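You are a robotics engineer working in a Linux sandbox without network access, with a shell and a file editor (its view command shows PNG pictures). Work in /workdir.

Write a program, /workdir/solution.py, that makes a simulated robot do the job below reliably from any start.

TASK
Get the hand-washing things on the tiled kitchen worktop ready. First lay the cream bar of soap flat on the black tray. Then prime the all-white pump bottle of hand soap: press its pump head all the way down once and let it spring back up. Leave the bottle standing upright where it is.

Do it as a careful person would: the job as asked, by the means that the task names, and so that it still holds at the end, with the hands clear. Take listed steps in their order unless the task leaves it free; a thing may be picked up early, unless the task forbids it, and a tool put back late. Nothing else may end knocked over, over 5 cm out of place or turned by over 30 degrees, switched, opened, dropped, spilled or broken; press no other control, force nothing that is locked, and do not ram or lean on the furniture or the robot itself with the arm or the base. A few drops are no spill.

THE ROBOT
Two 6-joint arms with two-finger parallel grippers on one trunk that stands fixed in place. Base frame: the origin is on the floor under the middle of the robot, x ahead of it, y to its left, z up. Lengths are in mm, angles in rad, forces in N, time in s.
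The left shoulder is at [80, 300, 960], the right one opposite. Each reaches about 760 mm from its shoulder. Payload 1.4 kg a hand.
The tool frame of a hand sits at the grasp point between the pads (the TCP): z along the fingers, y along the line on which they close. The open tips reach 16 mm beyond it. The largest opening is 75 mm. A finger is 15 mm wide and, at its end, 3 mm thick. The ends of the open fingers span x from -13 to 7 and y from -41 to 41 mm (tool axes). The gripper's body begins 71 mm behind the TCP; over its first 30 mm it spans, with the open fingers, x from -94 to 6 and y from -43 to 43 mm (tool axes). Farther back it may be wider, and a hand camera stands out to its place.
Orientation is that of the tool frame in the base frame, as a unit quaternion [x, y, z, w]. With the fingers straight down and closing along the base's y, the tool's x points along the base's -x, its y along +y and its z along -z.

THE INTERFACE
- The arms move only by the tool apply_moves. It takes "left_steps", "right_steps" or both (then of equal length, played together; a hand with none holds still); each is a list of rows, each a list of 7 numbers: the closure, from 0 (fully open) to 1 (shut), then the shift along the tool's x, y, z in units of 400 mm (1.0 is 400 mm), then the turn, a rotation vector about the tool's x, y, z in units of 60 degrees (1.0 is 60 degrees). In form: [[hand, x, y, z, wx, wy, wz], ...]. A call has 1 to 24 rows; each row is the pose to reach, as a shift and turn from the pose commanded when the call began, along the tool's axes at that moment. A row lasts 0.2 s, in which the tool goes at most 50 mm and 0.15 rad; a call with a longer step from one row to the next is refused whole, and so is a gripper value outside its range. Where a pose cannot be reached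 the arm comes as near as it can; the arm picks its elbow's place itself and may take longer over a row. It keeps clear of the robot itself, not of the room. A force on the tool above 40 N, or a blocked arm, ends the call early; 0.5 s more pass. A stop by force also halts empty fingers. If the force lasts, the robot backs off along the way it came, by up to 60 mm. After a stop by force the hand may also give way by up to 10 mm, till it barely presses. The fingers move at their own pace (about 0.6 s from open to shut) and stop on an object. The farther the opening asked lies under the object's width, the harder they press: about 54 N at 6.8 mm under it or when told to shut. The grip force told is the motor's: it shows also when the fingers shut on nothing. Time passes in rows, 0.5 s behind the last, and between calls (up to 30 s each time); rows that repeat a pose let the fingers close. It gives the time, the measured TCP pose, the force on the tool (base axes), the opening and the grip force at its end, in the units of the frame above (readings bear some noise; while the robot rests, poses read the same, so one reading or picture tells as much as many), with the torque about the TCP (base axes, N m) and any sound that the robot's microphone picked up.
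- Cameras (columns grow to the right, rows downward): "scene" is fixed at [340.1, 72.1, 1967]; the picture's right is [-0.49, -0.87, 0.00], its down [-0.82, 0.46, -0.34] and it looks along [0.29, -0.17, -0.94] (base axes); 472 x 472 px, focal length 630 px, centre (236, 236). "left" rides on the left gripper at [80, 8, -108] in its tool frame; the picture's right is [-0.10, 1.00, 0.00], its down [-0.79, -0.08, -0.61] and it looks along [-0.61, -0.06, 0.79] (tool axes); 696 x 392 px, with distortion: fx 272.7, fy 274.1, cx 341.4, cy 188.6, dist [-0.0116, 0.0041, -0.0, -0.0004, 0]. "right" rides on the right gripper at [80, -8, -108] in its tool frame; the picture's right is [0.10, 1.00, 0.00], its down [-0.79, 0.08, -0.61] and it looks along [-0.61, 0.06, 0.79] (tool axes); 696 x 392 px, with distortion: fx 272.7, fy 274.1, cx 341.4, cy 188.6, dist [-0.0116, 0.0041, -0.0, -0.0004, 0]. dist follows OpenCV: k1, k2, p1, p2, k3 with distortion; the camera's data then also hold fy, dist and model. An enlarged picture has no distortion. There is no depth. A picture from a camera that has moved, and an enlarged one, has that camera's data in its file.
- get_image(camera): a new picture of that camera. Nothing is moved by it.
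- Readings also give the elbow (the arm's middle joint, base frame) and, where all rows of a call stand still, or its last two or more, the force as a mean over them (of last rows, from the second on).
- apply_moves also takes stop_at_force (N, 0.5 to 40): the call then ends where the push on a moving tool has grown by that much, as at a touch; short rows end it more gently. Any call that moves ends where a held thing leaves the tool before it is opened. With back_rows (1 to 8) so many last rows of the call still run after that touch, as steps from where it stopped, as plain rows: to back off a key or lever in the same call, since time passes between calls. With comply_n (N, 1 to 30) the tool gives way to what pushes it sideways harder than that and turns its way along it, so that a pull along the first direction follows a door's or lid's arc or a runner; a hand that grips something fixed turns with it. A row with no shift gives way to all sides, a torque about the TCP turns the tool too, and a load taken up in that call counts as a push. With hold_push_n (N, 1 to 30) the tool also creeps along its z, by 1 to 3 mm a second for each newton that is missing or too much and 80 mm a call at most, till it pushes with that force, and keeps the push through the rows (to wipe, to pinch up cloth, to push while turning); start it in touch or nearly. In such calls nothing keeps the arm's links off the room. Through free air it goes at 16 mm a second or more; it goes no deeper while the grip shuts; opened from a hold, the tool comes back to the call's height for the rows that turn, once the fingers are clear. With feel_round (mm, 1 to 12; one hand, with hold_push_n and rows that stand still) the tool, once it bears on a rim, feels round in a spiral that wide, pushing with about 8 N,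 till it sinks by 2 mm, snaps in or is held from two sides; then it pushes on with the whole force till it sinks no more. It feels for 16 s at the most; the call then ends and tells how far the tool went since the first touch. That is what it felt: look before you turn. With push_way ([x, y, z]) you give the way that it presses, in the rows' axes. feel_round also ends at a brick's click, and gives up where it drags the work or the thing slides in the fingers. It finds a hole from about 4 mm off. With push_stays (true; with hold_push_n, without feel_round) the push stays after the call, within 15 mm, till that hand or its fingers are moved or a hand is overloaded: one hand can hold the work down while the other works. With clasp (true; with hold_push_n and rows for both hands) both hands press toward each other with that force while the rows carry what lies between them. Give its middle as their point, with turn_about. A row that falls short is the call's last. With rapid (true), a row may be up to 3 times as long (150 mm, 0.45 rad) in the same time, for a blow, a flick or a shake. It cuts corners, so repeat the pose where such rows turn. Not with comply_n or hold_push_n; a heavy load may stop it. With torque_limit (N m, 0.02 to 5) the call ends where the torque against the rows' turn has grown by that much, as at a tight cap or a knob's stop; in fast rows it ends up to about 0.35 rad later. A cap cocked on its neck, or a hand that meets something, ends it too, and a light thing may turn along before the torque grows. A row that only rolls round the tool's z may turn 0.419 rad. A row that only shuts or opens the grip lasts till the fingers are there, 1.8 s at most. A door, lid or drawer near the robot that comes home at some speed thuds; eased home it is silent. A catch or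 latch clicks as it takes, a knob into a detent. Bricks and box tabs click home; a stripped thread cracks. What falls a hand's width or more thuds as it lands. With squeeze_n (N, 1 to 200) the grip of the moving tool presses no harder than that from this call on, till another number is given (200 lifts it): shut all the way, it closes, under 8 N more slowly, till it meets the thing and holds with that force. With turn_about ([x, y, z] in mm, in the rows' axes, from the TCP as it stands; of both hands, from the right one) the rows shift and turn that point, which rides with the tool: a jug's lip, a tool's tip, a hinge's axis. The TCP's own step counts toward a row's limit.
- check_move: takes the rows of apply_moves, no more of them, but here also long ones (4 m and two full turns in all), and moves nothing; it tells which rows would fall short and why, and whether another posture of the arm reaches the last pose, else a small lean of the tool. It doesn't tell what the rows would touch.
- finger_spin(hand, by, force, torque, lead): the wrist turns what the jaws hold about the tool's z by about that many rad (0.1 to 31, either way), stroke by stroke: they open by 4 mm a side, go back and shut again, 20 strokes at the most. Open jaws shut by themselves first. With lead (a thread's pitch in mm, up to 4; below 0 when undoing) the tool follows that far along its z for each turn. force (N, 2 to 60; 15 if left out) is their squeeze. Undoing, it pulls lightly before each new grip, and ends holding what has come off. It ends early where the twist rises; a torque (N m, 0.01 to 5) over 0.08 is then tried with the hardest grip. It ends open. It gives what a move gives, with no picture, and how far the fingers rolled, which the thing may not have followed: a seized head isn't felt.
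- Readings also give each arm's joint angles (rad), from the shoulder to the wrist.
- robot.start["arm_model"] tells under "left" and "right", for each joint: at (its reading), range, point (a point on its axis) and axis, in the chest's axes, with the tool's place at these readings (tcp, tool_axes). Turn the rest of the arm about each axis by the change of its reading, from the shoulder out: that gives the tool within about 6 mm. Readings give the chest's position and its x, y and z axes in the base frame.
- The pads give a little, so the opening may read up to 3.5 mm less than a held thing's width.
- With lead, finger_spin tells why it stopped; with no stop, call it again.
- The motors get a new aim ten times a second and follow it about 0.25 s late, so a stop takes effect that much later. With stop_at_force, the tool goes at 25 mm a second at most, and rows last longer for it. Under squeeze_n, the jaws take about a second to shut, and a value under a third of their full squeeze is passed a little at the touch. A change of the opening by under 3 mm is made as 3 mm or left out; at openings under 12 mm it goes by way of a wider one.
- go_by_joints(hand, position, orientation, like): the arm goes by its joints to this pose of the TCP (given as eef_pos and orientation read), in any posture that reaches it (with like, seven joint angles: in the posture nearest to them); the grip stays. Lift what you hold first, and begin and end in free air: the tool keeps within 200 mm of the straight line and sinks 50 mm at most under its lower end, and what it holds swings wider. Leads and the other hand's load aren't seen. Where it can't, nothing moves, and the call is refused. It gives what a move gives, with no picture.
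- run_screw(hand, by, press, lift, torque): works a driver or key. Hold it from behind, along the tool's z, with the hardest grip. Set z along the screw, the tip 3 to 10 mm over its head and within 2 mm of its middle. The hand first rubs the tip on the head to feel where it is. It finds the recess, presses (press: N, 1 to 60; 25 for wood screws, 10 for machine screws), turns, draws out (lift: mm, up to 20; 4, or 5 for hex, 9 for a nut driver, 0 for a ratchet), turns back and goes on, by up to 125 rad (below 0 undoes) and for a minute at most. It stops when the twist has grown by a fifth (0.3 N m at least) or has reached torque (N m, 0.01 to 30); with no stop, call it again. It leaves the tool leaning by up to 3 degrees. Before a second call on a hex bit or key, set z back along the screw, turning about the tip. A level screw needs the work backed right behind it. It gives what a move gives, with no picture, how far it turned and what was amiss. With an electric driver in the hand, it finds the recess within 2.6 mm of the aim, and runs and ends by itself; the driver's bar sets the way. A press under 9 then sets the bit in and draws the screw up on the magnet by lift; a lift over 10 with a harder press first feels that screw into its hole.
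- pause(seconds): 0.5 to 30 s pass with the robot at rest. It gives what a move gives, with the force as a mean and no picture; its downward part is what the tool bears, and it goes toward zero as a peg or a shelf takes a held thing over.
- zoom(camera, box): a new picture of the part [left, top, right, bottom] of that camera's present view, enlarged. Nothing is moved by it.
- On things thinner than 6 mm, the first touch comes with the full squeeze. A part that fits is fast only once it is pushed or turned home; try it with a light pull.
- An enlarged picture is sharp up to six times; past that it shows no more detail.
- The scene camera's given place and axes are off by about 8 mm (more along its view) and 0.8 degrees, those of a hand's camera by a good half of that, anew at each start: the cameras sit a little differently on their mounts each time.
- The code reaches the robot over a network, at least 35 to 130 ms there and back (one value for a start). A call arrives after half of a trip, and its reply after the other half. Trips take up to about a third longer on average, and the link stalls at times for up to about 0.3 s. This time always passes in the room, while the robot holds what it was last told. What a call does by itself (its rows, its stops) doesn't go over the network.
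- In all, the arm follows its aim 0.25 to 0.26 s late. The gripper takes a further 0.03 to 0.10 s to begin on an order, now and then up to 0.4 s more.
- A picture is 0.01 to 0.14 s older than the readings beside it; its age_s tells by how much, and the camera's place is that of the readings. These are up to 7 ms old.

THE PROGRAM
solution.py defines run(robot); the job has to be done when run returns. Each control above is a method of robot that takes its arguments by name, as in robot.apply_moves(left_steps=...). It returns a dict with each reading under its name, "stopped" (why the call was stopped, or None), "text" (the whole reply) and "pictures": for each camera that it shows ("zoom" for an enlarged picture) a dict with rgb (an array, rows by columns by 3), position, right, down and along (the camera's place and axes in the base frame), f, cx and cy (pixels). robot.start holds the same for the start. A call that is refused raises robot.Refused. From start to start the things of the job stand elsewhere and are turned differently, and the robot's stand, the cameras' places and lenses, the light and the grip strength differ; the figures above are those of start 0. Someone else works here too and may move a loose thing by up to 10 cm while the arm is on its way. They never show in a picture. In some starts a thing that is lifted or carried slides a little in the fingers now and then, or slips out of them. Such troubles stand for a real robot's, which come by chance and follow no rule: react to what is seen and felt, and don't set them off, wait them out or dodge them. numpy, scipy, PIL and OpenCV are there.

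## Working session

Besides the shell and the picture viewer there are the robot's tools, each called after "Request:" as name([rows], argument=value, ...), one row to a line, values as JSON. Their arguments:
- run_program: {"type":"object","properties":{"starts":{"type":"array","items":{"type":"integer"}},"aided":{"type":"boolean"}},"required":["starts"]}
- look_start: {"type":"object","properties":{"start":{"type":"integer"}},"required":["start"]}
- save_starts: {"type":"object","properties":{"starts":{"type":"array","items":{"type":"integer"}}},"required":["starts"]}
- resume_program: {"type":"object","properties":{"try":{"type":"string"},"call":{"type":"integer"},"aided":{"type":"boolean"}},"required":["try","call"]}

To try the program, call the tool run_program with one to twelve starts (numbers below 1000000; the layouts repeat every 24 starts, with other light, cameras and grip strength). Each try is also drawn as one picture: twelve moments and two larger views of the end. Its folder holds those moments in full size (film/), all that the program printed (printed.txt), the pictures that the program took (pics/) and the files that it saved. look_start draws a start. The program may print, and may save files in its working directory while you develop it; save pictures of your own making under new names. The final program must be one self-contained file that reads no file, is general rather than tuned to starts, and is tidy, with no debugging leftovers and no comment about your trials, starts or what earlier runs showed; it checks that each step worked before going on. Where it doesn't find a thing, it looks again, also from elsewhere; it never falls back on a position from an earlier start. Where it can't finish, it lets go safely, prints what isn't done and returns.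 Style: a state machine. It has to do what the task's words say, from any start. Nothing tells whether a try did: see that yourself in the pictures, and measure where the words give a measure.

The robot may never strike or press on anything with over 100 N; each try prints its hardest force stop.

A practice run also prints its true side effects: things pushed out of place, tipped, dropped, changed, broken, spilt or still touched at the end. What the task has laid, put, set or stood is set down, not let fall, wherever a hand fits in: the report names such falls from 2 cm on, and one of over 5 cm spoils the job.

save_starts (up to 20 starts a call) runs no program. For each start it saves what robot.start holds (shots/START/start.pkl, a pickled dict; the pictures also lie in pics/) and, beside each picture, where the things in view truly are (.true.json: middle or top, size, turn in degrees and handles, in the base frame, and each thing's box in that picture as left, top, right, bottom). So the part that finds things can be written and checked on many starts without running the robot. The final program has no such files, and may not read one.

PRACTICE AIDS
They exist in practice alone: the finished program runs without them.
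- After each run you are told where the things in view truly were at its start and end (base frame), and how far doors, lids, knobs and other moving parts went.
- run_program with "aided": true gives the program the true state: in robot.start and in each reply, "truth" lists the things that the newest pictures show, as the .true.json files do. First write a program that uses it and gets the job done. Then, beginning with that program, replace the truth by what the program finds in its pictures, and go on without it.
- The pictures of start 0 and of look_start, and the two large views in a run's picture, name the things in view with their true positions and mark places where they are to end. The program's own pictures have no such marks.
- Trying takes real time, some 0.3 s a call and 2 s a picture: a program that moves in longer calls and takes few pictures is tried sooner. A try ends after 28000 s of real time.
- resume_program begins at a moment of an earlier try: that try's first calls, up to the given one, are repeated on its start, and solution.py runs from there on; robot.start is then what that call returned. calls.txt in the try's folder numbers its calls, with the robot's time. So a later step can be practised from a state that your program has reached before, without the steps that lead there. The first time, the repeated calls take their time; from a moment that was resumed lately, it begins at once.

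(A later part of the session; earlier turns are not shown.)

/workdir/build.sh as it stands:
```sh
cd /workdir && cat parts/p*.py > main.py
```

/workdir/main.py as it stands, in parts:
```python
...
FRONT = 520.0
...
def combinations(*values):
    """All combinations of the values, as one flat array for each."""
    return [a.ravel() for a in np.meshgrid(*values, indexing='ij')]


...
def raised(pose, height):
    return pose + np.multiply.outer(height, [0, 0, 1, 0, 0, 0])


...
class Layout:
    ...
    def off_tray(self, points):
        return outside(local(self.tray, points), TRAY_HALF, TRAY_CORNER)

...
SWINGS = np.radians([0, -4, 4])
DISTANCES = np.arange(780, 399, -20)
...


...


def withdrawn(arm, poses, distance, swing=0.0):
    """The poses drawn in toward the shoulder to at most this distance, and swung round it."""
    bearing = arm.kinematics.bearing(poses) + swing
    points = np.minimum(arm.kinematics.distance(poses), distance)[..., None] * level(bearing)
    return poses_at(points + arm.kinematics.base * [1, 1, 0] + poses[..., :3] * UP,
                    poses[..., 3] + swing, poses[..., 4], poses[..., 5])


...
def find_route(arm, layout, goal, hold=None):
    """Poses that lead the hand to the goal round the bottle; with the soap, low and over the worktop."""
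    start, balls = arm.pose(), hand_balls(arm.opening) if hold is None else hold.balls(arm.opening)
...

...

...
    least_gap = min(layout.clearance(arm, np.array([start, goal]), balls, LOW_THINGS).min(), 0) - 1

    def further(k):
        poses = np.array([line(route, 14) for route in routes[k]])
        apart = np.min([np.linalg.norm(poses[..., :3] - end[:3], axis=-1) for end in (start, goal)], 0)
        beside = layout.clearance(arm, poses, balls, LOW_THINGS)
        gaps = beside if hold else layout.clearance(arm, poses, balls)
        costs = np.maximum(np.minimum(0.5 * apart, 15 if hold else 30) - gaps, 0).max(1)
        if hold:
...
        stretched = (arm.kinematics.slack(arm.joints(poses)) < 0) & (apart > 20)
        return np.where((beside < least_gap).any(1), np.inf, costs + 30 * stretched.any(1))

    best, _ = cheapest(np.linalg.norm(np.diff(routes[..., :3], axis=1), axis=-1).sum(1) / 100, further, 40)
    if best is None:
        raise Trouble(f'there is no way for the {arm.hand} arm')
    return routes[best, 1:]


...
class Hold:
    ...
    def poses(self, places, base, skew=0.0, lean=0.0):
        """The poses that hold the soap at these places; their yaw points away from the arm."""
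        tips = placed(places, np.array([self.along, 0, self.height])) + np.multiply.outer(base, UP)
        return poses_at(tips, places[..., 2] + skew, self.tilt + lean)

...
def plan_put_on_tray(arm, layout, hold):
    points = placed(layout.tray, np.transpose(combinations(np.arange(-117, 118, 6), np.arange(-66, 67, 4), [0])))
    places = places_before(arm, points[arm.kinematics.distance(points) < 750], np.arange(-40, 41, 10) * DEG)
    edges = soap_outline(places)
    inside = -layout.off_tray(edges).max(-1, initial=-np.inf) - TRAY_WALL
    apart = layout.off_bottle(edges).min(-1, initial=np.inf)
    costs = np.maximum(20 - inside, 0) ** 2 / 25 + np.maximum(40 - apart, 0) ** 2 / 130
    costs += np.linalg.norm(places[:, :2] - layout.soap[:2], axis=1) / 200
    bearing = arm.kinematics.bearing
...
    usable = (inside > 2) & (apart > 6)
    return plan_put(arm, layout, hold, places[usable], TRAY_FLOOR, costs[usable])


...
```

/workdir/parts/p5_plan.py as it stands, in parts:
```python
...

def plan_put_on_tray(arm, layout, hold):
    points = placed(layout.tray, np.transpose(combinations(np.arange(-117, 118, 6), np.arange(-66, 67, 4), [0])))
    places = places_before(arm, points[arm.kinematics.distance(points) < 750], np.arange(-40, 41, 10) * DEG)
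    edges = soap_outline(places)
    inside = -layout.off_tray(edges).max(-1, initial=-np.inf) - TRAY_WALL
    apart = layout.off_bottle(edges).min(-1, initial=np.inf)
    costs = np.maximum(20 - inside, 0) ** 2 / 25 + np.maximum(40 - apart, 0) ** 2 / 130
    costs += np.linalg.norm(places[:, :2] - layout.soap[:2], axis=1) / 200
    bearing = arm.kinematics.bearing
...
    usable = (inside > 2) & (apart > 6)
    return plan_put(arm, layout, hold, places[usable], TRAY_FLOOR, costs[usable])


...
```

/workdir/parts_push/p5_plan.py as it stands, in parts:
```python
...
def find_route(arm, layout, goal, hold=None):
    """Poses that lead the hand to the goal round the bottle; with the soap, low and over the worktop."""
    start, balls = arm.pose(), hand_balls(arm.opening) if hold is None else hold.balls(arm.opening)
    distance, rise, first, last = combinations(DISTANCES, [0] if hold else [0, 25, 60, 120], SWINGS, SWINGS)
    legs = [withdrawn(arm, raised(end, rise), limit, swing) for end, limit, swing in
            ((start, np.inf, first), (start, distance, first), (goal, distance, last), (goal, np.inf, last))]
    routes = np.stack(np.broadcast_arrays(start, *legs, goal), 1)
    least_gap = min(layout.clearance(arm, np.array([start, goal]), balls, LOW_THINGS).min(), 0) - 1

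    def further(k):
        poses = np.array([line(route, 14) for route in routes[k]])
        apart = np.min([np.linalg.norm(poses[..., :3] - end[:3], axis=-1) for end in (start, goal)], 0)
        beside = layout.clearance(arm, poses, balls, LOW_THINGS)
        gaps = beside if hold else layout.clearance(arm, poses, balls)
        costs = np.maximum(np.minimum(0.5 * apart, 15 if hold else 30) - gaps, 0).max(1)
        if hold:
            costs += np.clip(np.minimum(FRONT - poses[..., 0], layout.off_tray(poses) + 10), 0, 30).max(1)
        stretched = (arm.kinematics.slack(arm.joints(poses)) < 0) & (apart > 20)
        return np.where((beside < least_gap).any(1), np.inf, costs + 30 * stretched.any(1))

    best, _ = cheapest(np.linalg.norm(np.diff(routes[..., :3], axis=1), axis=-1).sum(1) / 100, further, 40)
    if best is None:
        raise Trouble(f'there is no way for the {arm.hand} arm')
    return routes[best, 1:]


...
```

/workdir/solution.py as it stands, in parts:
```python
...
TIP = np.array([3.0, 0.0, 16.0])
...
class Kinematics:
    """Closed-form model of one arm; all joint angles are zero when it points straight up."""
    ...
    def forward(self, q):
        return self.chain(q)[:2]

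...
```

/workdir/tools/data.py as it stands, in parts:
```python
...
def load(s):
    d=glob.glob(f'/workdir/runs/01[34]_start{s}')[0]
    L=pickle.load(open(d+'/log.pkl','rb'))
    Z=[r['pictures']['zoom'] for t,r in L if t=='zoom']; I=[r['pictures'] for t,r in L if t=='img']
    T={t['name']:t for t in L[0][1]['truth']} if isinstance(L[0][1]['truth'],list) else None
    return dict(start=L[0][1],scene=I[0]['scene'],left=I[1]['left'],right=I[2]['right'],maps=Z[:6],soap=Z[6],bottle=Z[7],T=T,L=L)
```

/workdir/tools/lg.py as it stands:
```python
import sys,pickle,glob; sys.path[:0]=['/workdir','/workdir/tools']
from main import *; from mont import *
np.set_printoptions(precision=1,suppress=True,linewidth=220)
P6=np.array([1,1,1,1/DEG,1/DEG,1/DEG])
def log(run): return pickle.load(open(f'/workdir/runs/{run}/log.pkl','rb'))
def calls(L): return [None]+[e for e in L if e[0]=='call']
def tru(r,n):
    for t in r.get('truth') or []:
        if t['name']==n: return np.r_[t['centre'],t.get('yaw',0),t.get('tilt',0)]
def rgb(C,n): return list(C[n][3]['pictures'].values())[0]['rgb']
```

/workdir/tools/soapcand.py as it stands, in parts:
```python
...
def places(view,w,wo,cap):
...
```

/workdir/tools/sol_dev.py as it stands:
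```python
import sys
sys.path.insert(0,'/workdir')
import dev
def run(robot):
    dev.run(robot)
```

```bash
cd /workdir && python3 - <<'EOF'
import sys,json,glob; sys.path[:0]=['/workdir']
from main import *
from PIL import Image, ImageDraw
f=sorted(glob.glob('runs/068_start4818/pics/*scene.png'))
print([x.split('/')[-1] for x in f])
EOF
sed -n 577,604p solution.py; grep -n "note(" parts/*.py | grep -v "self.note\|arm.note\|def note" | head -20
```

```text
['000_scene.png', '006_scene.png', '009_scene.png', '054_scene.png', '091_scene.png', '119_scene.png', '152_scene.png', '203_scene.png', '255_scene.png', '302_scene.png', '332_scene.png']
class Tiles:
    """The worktop's tile pattern as seen from above; it tells where a hand's camera truly is."""
    STEP = 1.5
    PATCH = 15

    def __init__(self, views):
        self.points = ground(self.STEP, TOP)
        self.pattern = np.zeros(self.points.shape[:2], np.float32)
        self.seen = np.zeros(self.pattern.shape, bool)
        tiled = np.zeros(self.pattern.shape, np.uint8)
        for view in views:
            tones, seen = view.plan(self.points)
            bright = tile_tones(view)[0]
            self.pattern[seen] = self.grain(tones, seen)[seen]
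            tiled[seen] = ((tones[..., 0] > bright - 0.5) & (tones[..., 2] < 0.25))[seen]
            self.seen |= seen
        tiled = cv2.morphologyEx(tiled, cv2.MORPH_CLOSE, np.ones((9, 9), np.uint8))
        self.tiled = cv2.morphologyEx(tiled, cv2.MORPH_OPEN, np.ones((15, 15), np.uint8))
        self.room_map = cv2.distanceTransform(self.tiled, cv2.DIST_L2, 5) * self.STEP

    def grain(self, tones, seen):
        return detail(tones[..., 1], seen, 1.5 / self.STEP, 10 / self.STEP)

    def room(self, points):
        """How far these points lie inside the tiled top, away from sink, hob, tray and edge."""
        return sample(self.room_map, ((points[..., :2] - self.points[0, 0, :2]) / self.STEP)[..., ::-1])

    def in_sight(self, view, points):
parts/p6_job.py:54:                note('bottle', place, merit, share_in_sight(near, BOTTLE_SHAPE, place, TRAY_FLOOR))
parts/p6_job.py:72:        note('watch', tray - layout.tray, merit, share_in_sight(view, TRAY_SHAPE, layout.tray, TOP))
parts/p6_job.py:77:        note('     ', bottle - layout.bottle, merit, share)
parts/p6_job.py:98:            note('found', place, merit, share)
parts/p6_job.py:113:        note('pump', seen - self.head, merit)
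parts/p6_job.py:277:            note('drag', arm.pose() - pose)
parts/p6_job.py:319:        note('put', arm.pose() - self.goal)
parts/p6_job.py:347:            note('touch', arm.pose() - self.over_pump(0, 0), (arm.q[2] - Kinematics.STRAIGHT) / DEG)
parts/p6_job.py:352:            note('contact', np.round(contact, 1).tolist(), np.round(wanted, 1).tolist())
parts/p6_job.py:372:        note('pressed', arm.pose() - touch, forces.max(), stopped, steady)
parts/p6_job.py:376:        note('drift', np.round(drift, 1).tolist())
parts/p6_job.py:478:        note('soap', place - layout.soap, merit, share)
```

```bash
cd /workdir && grep -ln "def find_route" parts/*.py && grep -ln "def plan_put_on_tray" parts/*.py && python3 - <<'EOF'
import glob
def edit(old,new):
    hits=[f for f in glob.glob('/workdir/parts/p*.py') if old in open(f).read()]
    assert len(hits)==1,(hits,old)
    s=open(hits[0]).read(); assert s.count(old)==1
    open(hits[0],'w').write(s.replace(old,new))
edit('''    distance, rise, first, last = combinations(DISTANCES, [0] if hold else [0, 25, 60, 120], SWINGS, SWINGS)
    legs = [withdrawn(arm, raised(end, rise), limit, swing) for end, limit, swing in
            ((start, np.inf, first), (start, distance, first), (goal, distance, last), (goal, np.inf, last))]
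    routes = np.stack(np.broadcast_arrays(start, *legs, goal), 1)
''','''    distance, rise, along_edge, first, last = combinations(
        *((CARRY_DISTANCES, [0], [0, 1]) if hold else (DISTANCES, [0, 25, 60, 120], [0])), SWINGS, SWINGS)

    def lane(end, swing):
        limit = distance / np.where(along_edge, np.cos(arm.kinematics.bearing(end) + swing), 1)
        return [withdrawn(arm, raised(end, rise), reach, swing) for reach in (np.inf, limit)]

    routes = np.stack(np.broadcast_arrays(start, *lane(start, first), *lane(goal, last)[::-1], goal), 1)
''')
edit('''            costs += np.clip(np.minimum(FRONT - poses[..., 0], layout.off_tray(poses) + 10), 0, 30).max(1)
''','''            costs += brink(np.maximum(poses[..., 0], SAFE_FRONT - 10 - layout.off_tray(poses))).max(1)
''')
edit('''DISTANCES = np.arange(780, 399, -20)
''','''DISTANCES = np.arange(780, 399, -20)
CARRY_DISTANCES = np.r_[780:560:-20, 560:399:-10]
SAFE_FRONT = FRONT + 30  # soap that slips from the fingers behind this line stays on the worktop
PASSING = 100.0  # how far before the bottle's axis the fingers carry the soap past it


def brink(x):
    """A cost for carrying the soap this near the worktop's front edge."""
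    return np.clip(SAFE_FRONT - x, 0, 60) ** 2 / 45
''')
edit('''    costs += np.linalg.norm(places[:, :2] - layout.soap[:2], axis=1) / 200
    usable = (inside > 2) & (apart > 6)
''','''    costs += np.linalg.norm(places[:, :2] - layout.soap[:2], axis=1) / 200
    bearing = arm.kinematics.bearing
    past_bottle = (bearing(places) > bearing(layout.bottle)) != (bearing(layout.soap) > bearing(layout.bottle))
    costs += past_bottle * brink(layout.bottle[0] - PASSING)
    usable = (inside > 2) & (apart > 6)
''')
EOF
sh build.sh && sed -n '/^def combinations/,/^def local/p' main.py && cd tools && time OMP_NUM_THREADS=1 python3 edge.py
```

```text
parts/p5_plan.py
parts/p5_plan.py
def combinations(*values):
    """All combinations of the values, as one flat array for each."""
    return [a.ravel() for a in np.meshgrid(*values, indexing='ij')]


def local(place, points):
0: | l relay minx 590 near 0| r tray c2.2 [590.  10.]->[ 688. -300.] in 19 ap 98 z890 len 343 minx 590 near 0 gap 21
1: | l relay minx 548 near 0| r tray c12.4 [560.  60.]->[701. -49.] in 12 ap 59 z890 len 180 minx 561 near 0 gap 9
2: | r tray c10.6 [627.  86.]->[ 647. -156.] in 21 ap 100 z890 len 243 minx 627 near 0 gap 42
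3: | l relay minx 580 near 0| r tray c1.3 [580.  30.]->[ 636. -117.] in 21 ap 95 z890 len 157 minx 580 near 0 gap 40
4: | r tray c9.0 [648.  49.]->[619. -95.] in 20 ap 100 z890 len 147 minx 630 near 0 gap 42
5: | l tray c5.9 [551. 111.]->[ 547. -151.] in 17 ap 96 z890 len 274 minx 551 near 0 gap 38
6: | drag| l relay minx 570 near 0| r tray c21.4 [570.  60.]->[ 542. -121.] in 12 ap 7 z890 len 183 minx 548 near 0 gap -4
7: | l tray c8.2 [662. 118.]->[669. -13.] in 17 ap 84 z890 len 132 minx 662 near 0 gap 73
8: | drag| drag| l tray c6.4 [562. 145.]->[ 535. -154.] in 17 ap 78 z890 len 310 minx 563 near 0 gap 68
9: | drag| r tray c7.0 [619.  13.]->[ 608. -292.] in 20 ap 40 z890 len 410 minx 545 near 0 gap 10
10: | drag| l relay minx 580 near 0| r tray c2.4 [580.  30.]->[ 661. -349.] in 22 ap 56 z890 len 492 minx 554 near 0 gap 9
11: | l relay minx 590 near 0| r tray c1.4 [590.  30.]->[ 591. -158.] in 20 ap 43 z890 len 188 minx 590 near 0 gap 31
12: | drag| r tray c2.3 [534.  54.]->[ 680. -248.] in 21 ap 66 z890 len 465 minx 535 near 291 gap 11
13: | drag| l tray c27.3 [591. 151.]->[588. -67.] in 6 ap 8 z890 len 219 minx 579 near 0 gap -3
14: | drag| drag| r tray c4.7 [548.  54.]->[619. -51.] in 20 ap 79 z890 len 128 minx 547 near 0 gap 37
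15: | l relay minx 580 near 0| r tray c6.4 [580.  30.]->[ 722. -221.] in 18 ap 48 z890 len 327 minx 578 near 0 gap 10
16: | l relay minx 580 near 0| r tray c3.5 [580.   0.]->[ 703. -284.] in 20 ap 40 z890 len 333 minx 580 near 0 gap 12
17: | l relay minx 577 near 0| r tray c25.9 [590.  10.]->[ 694. -195.] in 10 ap 8 z890 len 247 minx 590 near 0 gap -3
18: | l relay minx 600 near 0| r tray c20.8 [600. -70.]->[ 557. -228.] in 12 ap 8 z890 len 168 minx 566 near 0 gap -3
19: | l tray c21.3 [681. 184.]->[601.   1.] in 12 ap 9 z890 len 198 minx 617 near 0 gap -2
20: | drag| r tray c9.0 [560. 138.]->[620.   0.] in 22 ap 74 z890 len 148 minx 563 near 0 gap 63
21: | l relay minx 570 near 0| r tray c8.4 [570.  60.]->[ 696. -149.] in 17 ap 76 z890 len 244 minx 570 near 0 gap 21
22: | l relay minx 580 near 0| r tray c20.0 [580.  40.]->[ 743. -120.] in 10 ap 30 z895 len 229 minx 580 near 0 gap 19
23: | drag| r tray c1.2 [568.  28.]->[ 589. -110.] in 20 ap 66 z890 len 140 minx 568 near 0 gap 55
total near 291.03980393220223
real	1m3.235s
user	1m55.542s
sys	0m5.089s
```

```bash
cd /workdir && python3 - <<'EOF'
f='/workdir/parts/p5_plan.py'; s=open(f).read()
old='''            costs += brink(np.maximum(poses[..., 0], SAFE_FRONT - 10 - layout.off_tray(poses))).max(1)
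'''
new='''            over_tray = np.clip(-layout.off_tray(poses) / 20, 0, 1)
            costs += (brink(poses[..., 0]) * (1 - over_tray)).max(1)
'''
assert s.count(old)==1; s=s.replace(old,new)
old='''def plan_put_on_tray(arm, layout, hold):
'''
new='''def plan_put_on_tray(arm, layout, hold):
    """A place clear of the rim and the bottle, to which the soap need not be carried along the worktop's edge."""
'''
assert s.count(old)==1; s=s.replace(old,new)
open(f,'w').write(s)
EOF
sh build.sh && cd tools && OMP_NUM_THREADS=1 python3 edge.py | sed 's/.*tray c/c/' | awk '{print NR-1": "$0}' | grep -E '^(5|6|8|9|10|12|18|19|24):' ; cd .. && cp tools/sol_dev.py solution.py
```

```text
5: c5.9 [551. 111.]->[ 547. -151.] in 17 ap 96 z890 len 274 minx 551 near 0 gap 38
6: c21.4 [570.  60.]->[ 542. -121.] in 12 ap 7 z890 len 183 minx 548 near 0 gap -4
8: c6.4 [562. 145.]->[ 535. -154.] in 17 ap 78 z890 len 310 minx 563 near 0 gap 68
9: c7.0 [619.  13.]->[ 608. -292.] in 20 ap 40 z890 len 410 minx 545 near 0 gap 10
10: c2.4 [580.  30.]->[ 661. -349.] in 22 ap 56 z890 len 492 minx 554 near 0 gap 9
12: c2.3 [534.  54.]->[ 680. -248.] in 21 ap 66 z890 len 465 minx 535 near 291 gap 11
18: c20.8 [600. -70.]->[ 557. -228.] in 12 ap 8 z890 len 168 minx 566 near 0 gap -3
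19: c21.3 [681. 184.]->[601.   1.] in 12 ap 9 z890 len 198 minx 617 near 0 gap -2
24: total near 291.03980393220223
```

Request:
run_program(starts=[4806,4809,4810,4812,4818,4819], aided=true)

```text
start 4806: the program ran to its end; ended at 310 s after 261 calls; force stops 0; side effects: tea tray was pushed out of place; picture: runs/072_start4806/film.png
truly, at the start (base frame, mm): bar of soap middle [663.0, 4.0, 892.0], turned -63.0 degrees; hand soap pump middle [589.0, -179.0, 1051.0], slid to -0.0 (shut 0.0, open 13.0); left burner knob middle [507.0, -430.0, 780.0], turned to -0.0 degrees (shut 0.0, open 150.0); hand soap bottle middle [580.0, -178.0, 958.0], turned 85.0 degrees; rear burner knob middle [507.0, -430.0, 700.0], turned to -0.0 degrees (shut 0.0, open 150.0); lacquer tray middle [630.0, -183.0, 890.0], turned 175.0 degrees; chopstick drawer middle [702.0, -61.0, 767.0], slid to 0.0 (shut 0.0, open 400.0); right sink cupboard door middle [523.0, 448.0, 505.0], turned to 0.0 degrees (shut 0.0, open 100.0); fish grill drawer middle [602.0, -655.0, 704.0], slid to 0.0 (shut 0.0, open 320.0)
truly, at the end (base frame, mm): bar of soap middle [682.0, -229.0, 897.0], turned -35.0 degrees; tea tray top [613.0, -282.0, 886.0], turned -165.0 degrees; hand soap pump middle [573.0, -292.0, 1051.0], slid to -0.0 (shut 0.0, open 13.0); hand soap bottle middle [565.0, -295.0, 958.0], turned 105.0 degrees; left burner knob middle [507.0, -430.0, 780.0], turned to -0.0 degrees (shut 0.0, open 150.0); lacquer tray middle [613.0, -282.0, 890.0], turned -165.0 degrees; rear burner knob middle [507.0, -430.0, 700.0], turned to -0.0 degrees (shut 0.0, open 150.0)
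truly, parts that move: hand soap pump slides from 0 (shut) to 13 (open) mm: -0 at the start, -0 to 1.7 on the way, -0 at the end; left burner knob turns from 0 (shut) to 150 (open) degrees: -0 at the start, -0 to -0 on the way, -0 at the end; rear burner knob turns from 0 (shut) to 150 (open) degrees: -0 at the start, -0 to -0 on the way, -0 at the end; chopstick drawer slides from 0 (shut) to 400 (open) mm: 0 at the start, 0 to 0 on the way, 0 at the end; right sink cupboard door turns from 0 (shut) to 100 (open) degrees: 0 at the start, 0 to 0 on the way, 0 at the end; fish grill drawer slides from 0 (shut) to 320 (open) mm: 0 at the start, 0 to 0 on the way, 0 at the end
put: the tray or the bottle has been moved
carry: the tray or the bottle has been moved
pick: the soap has been moved

start 4809: the program ran to its end; ended at 273 s after 218 calls; force stops 0; side effects: none; picture: runs/072_start4809/film.png
truly, at the start (base frame, mm): bar of soap middle [769.0, -13.0, 892.0], turned -118.0 degrees; hand soap pump middle [645.0, -206.0, 1050.0], slid to -0.0 (shut 0.0, open 13.0); left burner knob middle [507.0, -430.0, 780.0], turned to 0.0 degrees (shut 0.0, open 150.0); rear burner knob middle [507.0, -430.0, 700.0], turned to -0.0 degrees (shut 0.0, open 150.0); lacquer tray middle [644.0, -248.0, 889.0], turned 88.0 degrees; hand soap bottle middle [645.0, -198.0, 957.0], turned -1.0 degrees; chopstick drawer middle [702.0, -61.0, 767.0], slid to 0.0 (shut 0.0, open 400.0); right sink cupboard door middle [523.0, 448.0, 505.0], turned to 0.0 degrees (shut 0.0, open 100.0); fish grill drawer middle [602.0, -655.0, 704.0], slid to 0.0 (shut 0.0, open 320.0)
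truly, at the end (base frame, mm): bar of soap middle [614.0, -300.0, 897.0], turned -141.0 degrees; tea tray top [644.0, -248.0, 885.0], turned 88.0 degrees; hand soap pump middle [645.0, -206.0, 1050.0], slid to -0.0 (shut 0.0, open 13.0); left burner knob middle [507.0, -430.0, 780.0], turned to 0.0 degrees (shut 0.0, open 150.0); lacquer tray middle [644.0, -248.0, 889.0], turned 88.0 degrees; hand soap bottle middle [646.0, -198.0, 957.0], turned -1.0 degrees; rear burner knob middle [507.0, -430.0, 700.0], turned to -0.0 degrees (shut 0.0, open 150.0)
truly, parts that move: hand soap pump slides from 0 (shut) to 13 (open) mm: -0 at the start, -0 to 1.5 on the way, -0 at the end; left burner knob turns from 0 (shut) to 150 (open) degrees: 0 at the start, 0 to 0 on the way, 0 at the end; rear burner knob turns from 0 (shut) to 150 (open) degrees: -0 at the start, -0 to -0 on the way, -0 at the end; chopstick drawer slides from 0 (shut) to 400 (open) mm: 0 at the start, 0 to 0 on the way, 0 at the end; right sink cupboard door turns from 0 (shut) to 100 (open) degrees: 0 at the start, 0 to 0 on the way, 0 at the end; fish grill drawer slides from 0 (shut) to 320 (open) mm: 0 at the start, 0 to 0 on the way, 0 at the end
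drag: the soap has been moved
carry: the right arm stopped in row 16 (right hand): the held thing left the tool; the commanded pose is now the measured one

start 4810: the program ran to its end; ended at 175 s after 148 calls; force stops 0; side effects: none; picture: runs/072_start4810/film.png
truly, at the start (base frame, mm): bar of soap middle [688.0, 63.0, 892.0], turned 122.0 degrees; tea tray top [672.0, -284.0, 885.0], turned 111.0 degrees; hand soap pump middle [657.0, -245.0, 1050.0], slid to -0.0 (shut 0.0, open 13.0); left burner knob middle [507.0, -430.0, 780.0], turned to -0.0 degrees (shut 0.0, open 150.0); rear burner knob middle [507.0, -430.0, 700.0], turned to -0.0 degrees (shut 0.0, open 150.0); hand soap bottle middle [654.0, -237.0, 957.0], turned 21.0 degrees; lacquer tray middle [672.0, -284.0, 889.0], turned 111.0 degrees; chopstick drawer middle [702.0, -61.0, 767.0], slid to 0.0 (shut 0.0, open 400.0); right sink cupboard door middle [523.0, 448.0, 505.0], turned to 0.0 degrees (shut 0.0, open 100.0); fish grill drawer middle [602.0, -655.0, 704.0], slid to 0.0 (shut 0.0, open 320.0)
truly, at the end (base frame, mm): bar of soap middle [662.0, -341.0, 897.0], turned -143.0 degrees; tea tray top [672.0, -284.0, 885.0], turned 111.0 degrees; hand soap pump middle [657.0, -245.0, 1050.0], slid to -0.0 (shut 0.0, open 13.0); left burner knob middle [507.0, -430.0, 780.0], turned to -0.0 degrees (shut 0.0, open 150.0); hand soap bottle middle [654.0, -237.0, 957.0], turned 21.0 degrees; lacquer tray middle [672.0, -284.0, 889.0], turned 111.0 degrees; rear burner knob middle [507.0, -430.0, 700.0], turned to -0.0 degrees (shut 0.0, open 150.0)
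truly, parts that move: hand soap pump slides from 0 (shut) to 13 (open) mm: -0 at the start, -0 to 2.4 on the way, -0 at the end; left burner knob turns from 0 (shut) to 150 (open) degrees: -0 at the start, -0 to -0 on the way, -0 at the end; rear burner knob turns from 0 (shut) to 150 (open) degrees: -0 at the start, -0 to -0 on the way, -0 at the end; chopstick drawer slides from 0 (shut) to 400 (open) mm: 0 at the start, 0 to 0 on the way, 0 at the end; right sink cupboard door turns from 0 (shut) to 100 (open) degrees: 0 at the start, 0 to 0 on the way, 0 at the end; fish grill drawer slides from 0 (shut) to 320 (open) mm: 0 at the start, 0 to 0 on the way, 0 at the end

start 4812: the program ran to its end; ended at 204 s after 165 calls; force stops 0; side effects: none; picture: runs/072_start4812/film.png
truly, at the start (base frame, mm): bar of soap middle [632.0, 170.0, 892.0], turned 79.0 degrees; tea tray top [685.0, -177.0, 885.0], turned 114.0 degrees; hand soap pump middle [668.0, -139.0, 1050.0], slid to -0.0 (shut 0.0, open 13.0); left burner knob middle [507.0, -430.0, 780.0], turned to -0.0 degrees (shut 0.0, open 150.0); rear burner knob middle [507.0, -430.0, 700.0], turned to -0.0 degrees (shut 0.0, open 150.0); lacquer tray middle [685.0, -177.0, 889.0], turned 114.0 degrees; hand soap bottle middle [665.0, -131.0, 957.0], turned 24.0 degrees; chopstick drawer middle [702.0, -61.0, 767.0], slid to 0.0 (shut 0.0, open 400.0); right sink cupboard door middle [523.0, 448.0, 505.0], turned to 0.0 degrees (shut 0.0, open 100.0); fish grill drawer middle [602.0, -655.0, 704.0], slid to 0.0 (shut 0.0, open 320.0)
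truly, at the end (base frame, mm): bar of soap middle [686.0, -248.0, 897.0], turned 9.0 degrees; tea tray top [685.0, -177.0, 885.0], turned 114.0 degrees; hand soap pump middle [669.0, -139.0, 1050.0], slid to -0.0 (shut 0.0, open 13.0); left burner knob middle [507.0, -430.0, 780.0], turned to -0.0 degrees (shut 0.0, open 150.0); rear burner knob middle [507.0, -430.0, 700.0], turned to -0.0 degrees (shut 0.0, open 150.0); hand soap bottle middle [665.0, -131.0, 957.0], turned 24.0 degrees; lacquer tray middle [685.0, -177.0, 889.0], turned 114.0 degrees
truly, parts that move: hand soap pump slides from 0 (shut) to 13 (open) mm: -0 at the start, -0 to 2.1 on the way, -0 at the end; left burner knob turns from 0 (shut) to 150 (open) degrees: -0 at the start, -0 to -0 on the way, -0 at the end; rear burner knob turns from 0 (shut) to 150 (open) degrees: -0 at the start, -0 to -0 on the way, -0 at the end; chopstick drawer slides from 0 (shut) to 400 (open) mm: 0 at the start, 0 to 0 on the way, 0 at the end; right sink cupboard door turns from 0 (shut) to 100 (open) degrees: 0 at the start, 0 to 0 on the way, 0 at the end; fish grill drawer slides from 0 (shut) to 320 (open) mm: 0 at the start, 0 to 0 on the way, 0 at the end
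carry: the right arm stopped in row 16 (right hand): the held thing left the tool; the commanded pose is now the measured one

start 4818: the program ran to its end; ended at 187 s after 153 calls; force stops 0; side effects: none; picture: runs/072_start4818/film.png
truly, at the start (base frame, mm): bar of soap middle [627.0, -74.0, 892.0], turned -48.0 degrees; tea tray top [653.0, -277.0, 886.0], turned -177.0 degrees; hand soap pump middle [612.0, -279.0, 1051.0], slid to -0.0 (shut 0.0, open 13.0); left burner knob middle [507.0, -430.0, 780.0], turned to 0.0 degrees (shut 0.0, open 150.0); hand soap bottle middle [603.0, -280.0, 958.0], turned 93.0 degrees; rear burner knob middle [507.0, -430.0, 700.0], turned to 0.0 degrees (shut 0.0, open 150.0); lacquer tray middle [653.0, -277.0, 890.0], turned -177.0 degrees; chopstick drawer middle [702.0, -61.0, 767.0], slid to 0.0 (shut 0.0, open 400.0); right sink cupboard door middle [523.0, 448.0, 505.0], turned to 0.0 degrees (shut 0.0, open 100.0); fish grill drawer middle [602.0, -655.0, 704.0], slid to 0.0 (shut 0.0, open 320.0)
truly, at the end (base frame, mm): bar of soap middle [559.0, -228.0, 898.0], turned 6.0 degrees; tea tray top [653.0, -277.0, 886.0], turned -177.0 degrees; hand soap pump middle [612.0, -279.0, 1051.0], slid to -0.0 (shut 0.0, open 13.0); hand soap bottle middle [603.0, -280.0, 958.0], turned 93.0 degrees; left burner knob middle [507.0, -430.0, 780.0], turned to 0.0 degrees (shut 0.0, open 150.0); lacquer tray middle [653.0, -277.0, 890.0], turned -177.0 degrees; rear burner knob middle [507.0, -430.0, 700.0], turned to 0.0 degrees (shut 0.0, open 150.0)
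truly, parts that move: hand soap pump slides from 0 (shut) to 13 (open) mm: -0 at the start, -0 to 1.9 on the way, -0 at the end; left burner knob turns from 0 (shut) to 150 (open) degrees: 0 at the start, 0 to 0 on the way, 0 at the end; rear burner knob turns from 0 (shut) to 150 (open) degrees: 0 at the start, 0 to 0 on the way, 0 at the end; chopstick drawer slides from 0 (shut) to 400 (open) mm: 0 at the start, 0 to 0 on the way, 0 at the end; right sink cupboard door turns from 0 (shut) to 100 (open) degrees: 0 at the start, 0 to 0 on the way, 0 at the end; fish grill drawer slides from 0 (shut) to 320 (open) mm: 0 at the start, 0 to 0 on the way, 0 at the end

start 4819: the program ran to its end; ended at 173 s after 148 calls; force stops 0; side effects: none; picture: runs/072_start4819/film.png
truly, at the start (base frame, mm): bar of soap middle [681.0, 184.0, 894.0], turned -147.0 degrees; tea tray top [659.0, -89.0, 886.0], turned 153.0 degrees; hand soap pump middle [622.0, -70.0, 1051.0], slid to -0.0 (shut 0.0, open 13.0); left burner knob middle [507.0, -430.0, 780.0], turned to 0.0 degrees (shut 0.0, open 150.0); rear burner knob middle [507.0, -430.0, 700.0], turned to 0.0 degrees (shut 0.0, open 150.0); hand soap bottle middle [615.0, -67.0, 958.0], turned 63.0 degrees; lacquer tray middle [659.0, -89.0, 890.0], turned 153.0 degrees; chopstick drawer middle [702.0, -61.0, 767.0], slid to 0.0 (shut 0.0, open 400.0); right sink cupboard door middle [523.0, 448.0, 505.0], turned to 0.0 degrees (shut 0.0, open 100.0); fish grill drawer middle [602.0, -655.0, 704.0], slid to 0.0 (shut 0.0, open 320.0)
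truly, at the end (base frame, mm): bar of soap middle [607.0, -3.0, 898.0], turned 162.0 degrees; tea tray top [659.0, -89.0, 886.0], turned 153.0 degrees; hand soap pump middle [623.0, -70.0, 1051.0], slid to -0.0 (shut 0.0, open 13.0); left burner knob middle [507.0, -430.0, 780.0], turned to 0.0 degrees (shut 0.0, open 150.0); rear burner knob middle [507.0, -430.0, 700.0], turned to 0.0 degrees (shut 0.0, open 150.0); hand soap bottle middle [615.0, -66.0, 958.0], turned 64.0 degrees; lacquer tray middle [659.0, -89.0, 890.0], turned 153.0 degrees
truly, parts that move: hand soap pump slides from 0 (shut) to 13 (open) mm: -0 at the start, -0 to 1.4 on the way, -0 at the end; left burner knob turns from 0 (shut) to 150 (open) degrees: 0 at the start, 0 to 0 on the way, 0 at the end; rear burner knob turns from 0 (shut) to 150 (open) degrees: 0 at the start, 0 to 0 on the way, 0 at the end; chopstick drawer slides from 0 (shut) to 400 (open) mm: 0 at the start, 0 to 0 on the way, 0 at the end; right sink cupboard door turns from 0 (shut) to 100 (open) degrees: 0 at the start, 0 to 0 on the way, 0 at the end; fish grill drawer slides from 0 (shut) to 320 (open) mm: 0 at the start, 0 to 0 on the way, 0 at the end
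carry: the left arm stopped in row 9 (left hand): the held thing left the tool; the commanded pose is now the measured one
```

```bash
cd /workdir && cp solution_v1.py solution.py && cat > tools/path.py <<'EOF'
from lg import *
for d in sorted(glob.glob(f'/workdir/runs/{sys.argv[1]}_*')):
    L=pickle.load(open(d+'/log.pkl','rb')); st=[e for e in L if e[0]=='start'][0][1]; state=''; xs=[]; tilt=0; C=calls(L)
    for e in L:
        if e[0]=='state': state=e[1]; lay=e[3]
        if e[0]=='send' and state=='carry':
            K=Kinematics(st,e[1]); p,R=K.forward(e[4]); p=p+R@TIP; xs+=list(p[lay.off_tray(p)>-10,0])
    b=np.array([t for c in C[1:] for t in [tru(c[3],'hand soap bottle')] if t is not None])
    print(d[14:],'least x aimed %.0f'%min(xs,default=0),'bottle moved %.0f tilt %.0f'%(np.abs(b[:,:2]-b[0,:2]).max(),b[:,4].max()) if len(b) else '',' '.join(l.split()[1]+(':'+l.split()[3][0] if l.split()[1] in('pick','drag','press') else '') for l in open(d+'/trace.txt') if l.startswith('>') and l.split()[1] not in('survey','choose','prepare','calibrate')))
EOF
cd tools && python3 path.py 072
```

```text
072_start4806 least x aimed 529 bottle moved 117 tilt 0 drag:l pick:l carry put recover carry recover carry put pick:r recover pick:r carry put aim touch press:r
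072_start4809 least x aimed 533 bottle moved 1 tilt 0 drag:r recover drag:r pick:r carry recover pick:r carry put aim touch press:r
072_start4810 least x aimed 551 bottle moved 0 tilt 0 pick:l carry put pick:r carry put aim touch press:r
072_start4812 least x aimed 552 bottle moved 0 tilt 0 drag:l pick:r carry recover pick:r carry put aim touch press:r
072_start4818 least x aimed 548 bottle moved 0 tilt 0 pick:l carry put pick:r carry put aim touch press:r
072_start4819 least x aimed 604 bottle moved 1 tilt 0 pick:l carry recover pick:l carry put aim touch press:r
```

```bash
cd /workdir; ls; ls runs | tail -12; ls runs/072_start4806; cat runs/072_start4806/printed.txt; md5sum solution.py solution_v1.py
```

```text
__pycache__
build.sh
dev.py
drag.py
exp_drag.py
exp_force.py
exp_hold.py
exp_look.py
exp_need.py
exp_peak.py
exp_peak2.py
exp_stair.py
exp_step.py
exp_top.py
final.py
kin.py
main.py
parts
parts_push
pics
reg.py
runs
shots
solution.py
solution_v1.py
start0
tools
view
xp.py
070_start4820
070_start4822
070_start4823
071_start4817
071_start4822
071_start4823
072_start4806
072_start4809
072_start4810
072_start4812
072_start4818
072_start4819
calls.txt
film
film.png
log.pkl
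pics
printed.txt
solution.py
trace.txt
put: the tray or the bottle has been moved
carry: the tray or the bottle has been moved
pick: the soap has been moved
1b10d2dc05515ddab8252da93242a4d8  solution.py
1b10d2dc05515ddab8252da93242a4d8  solution_v1.py
```

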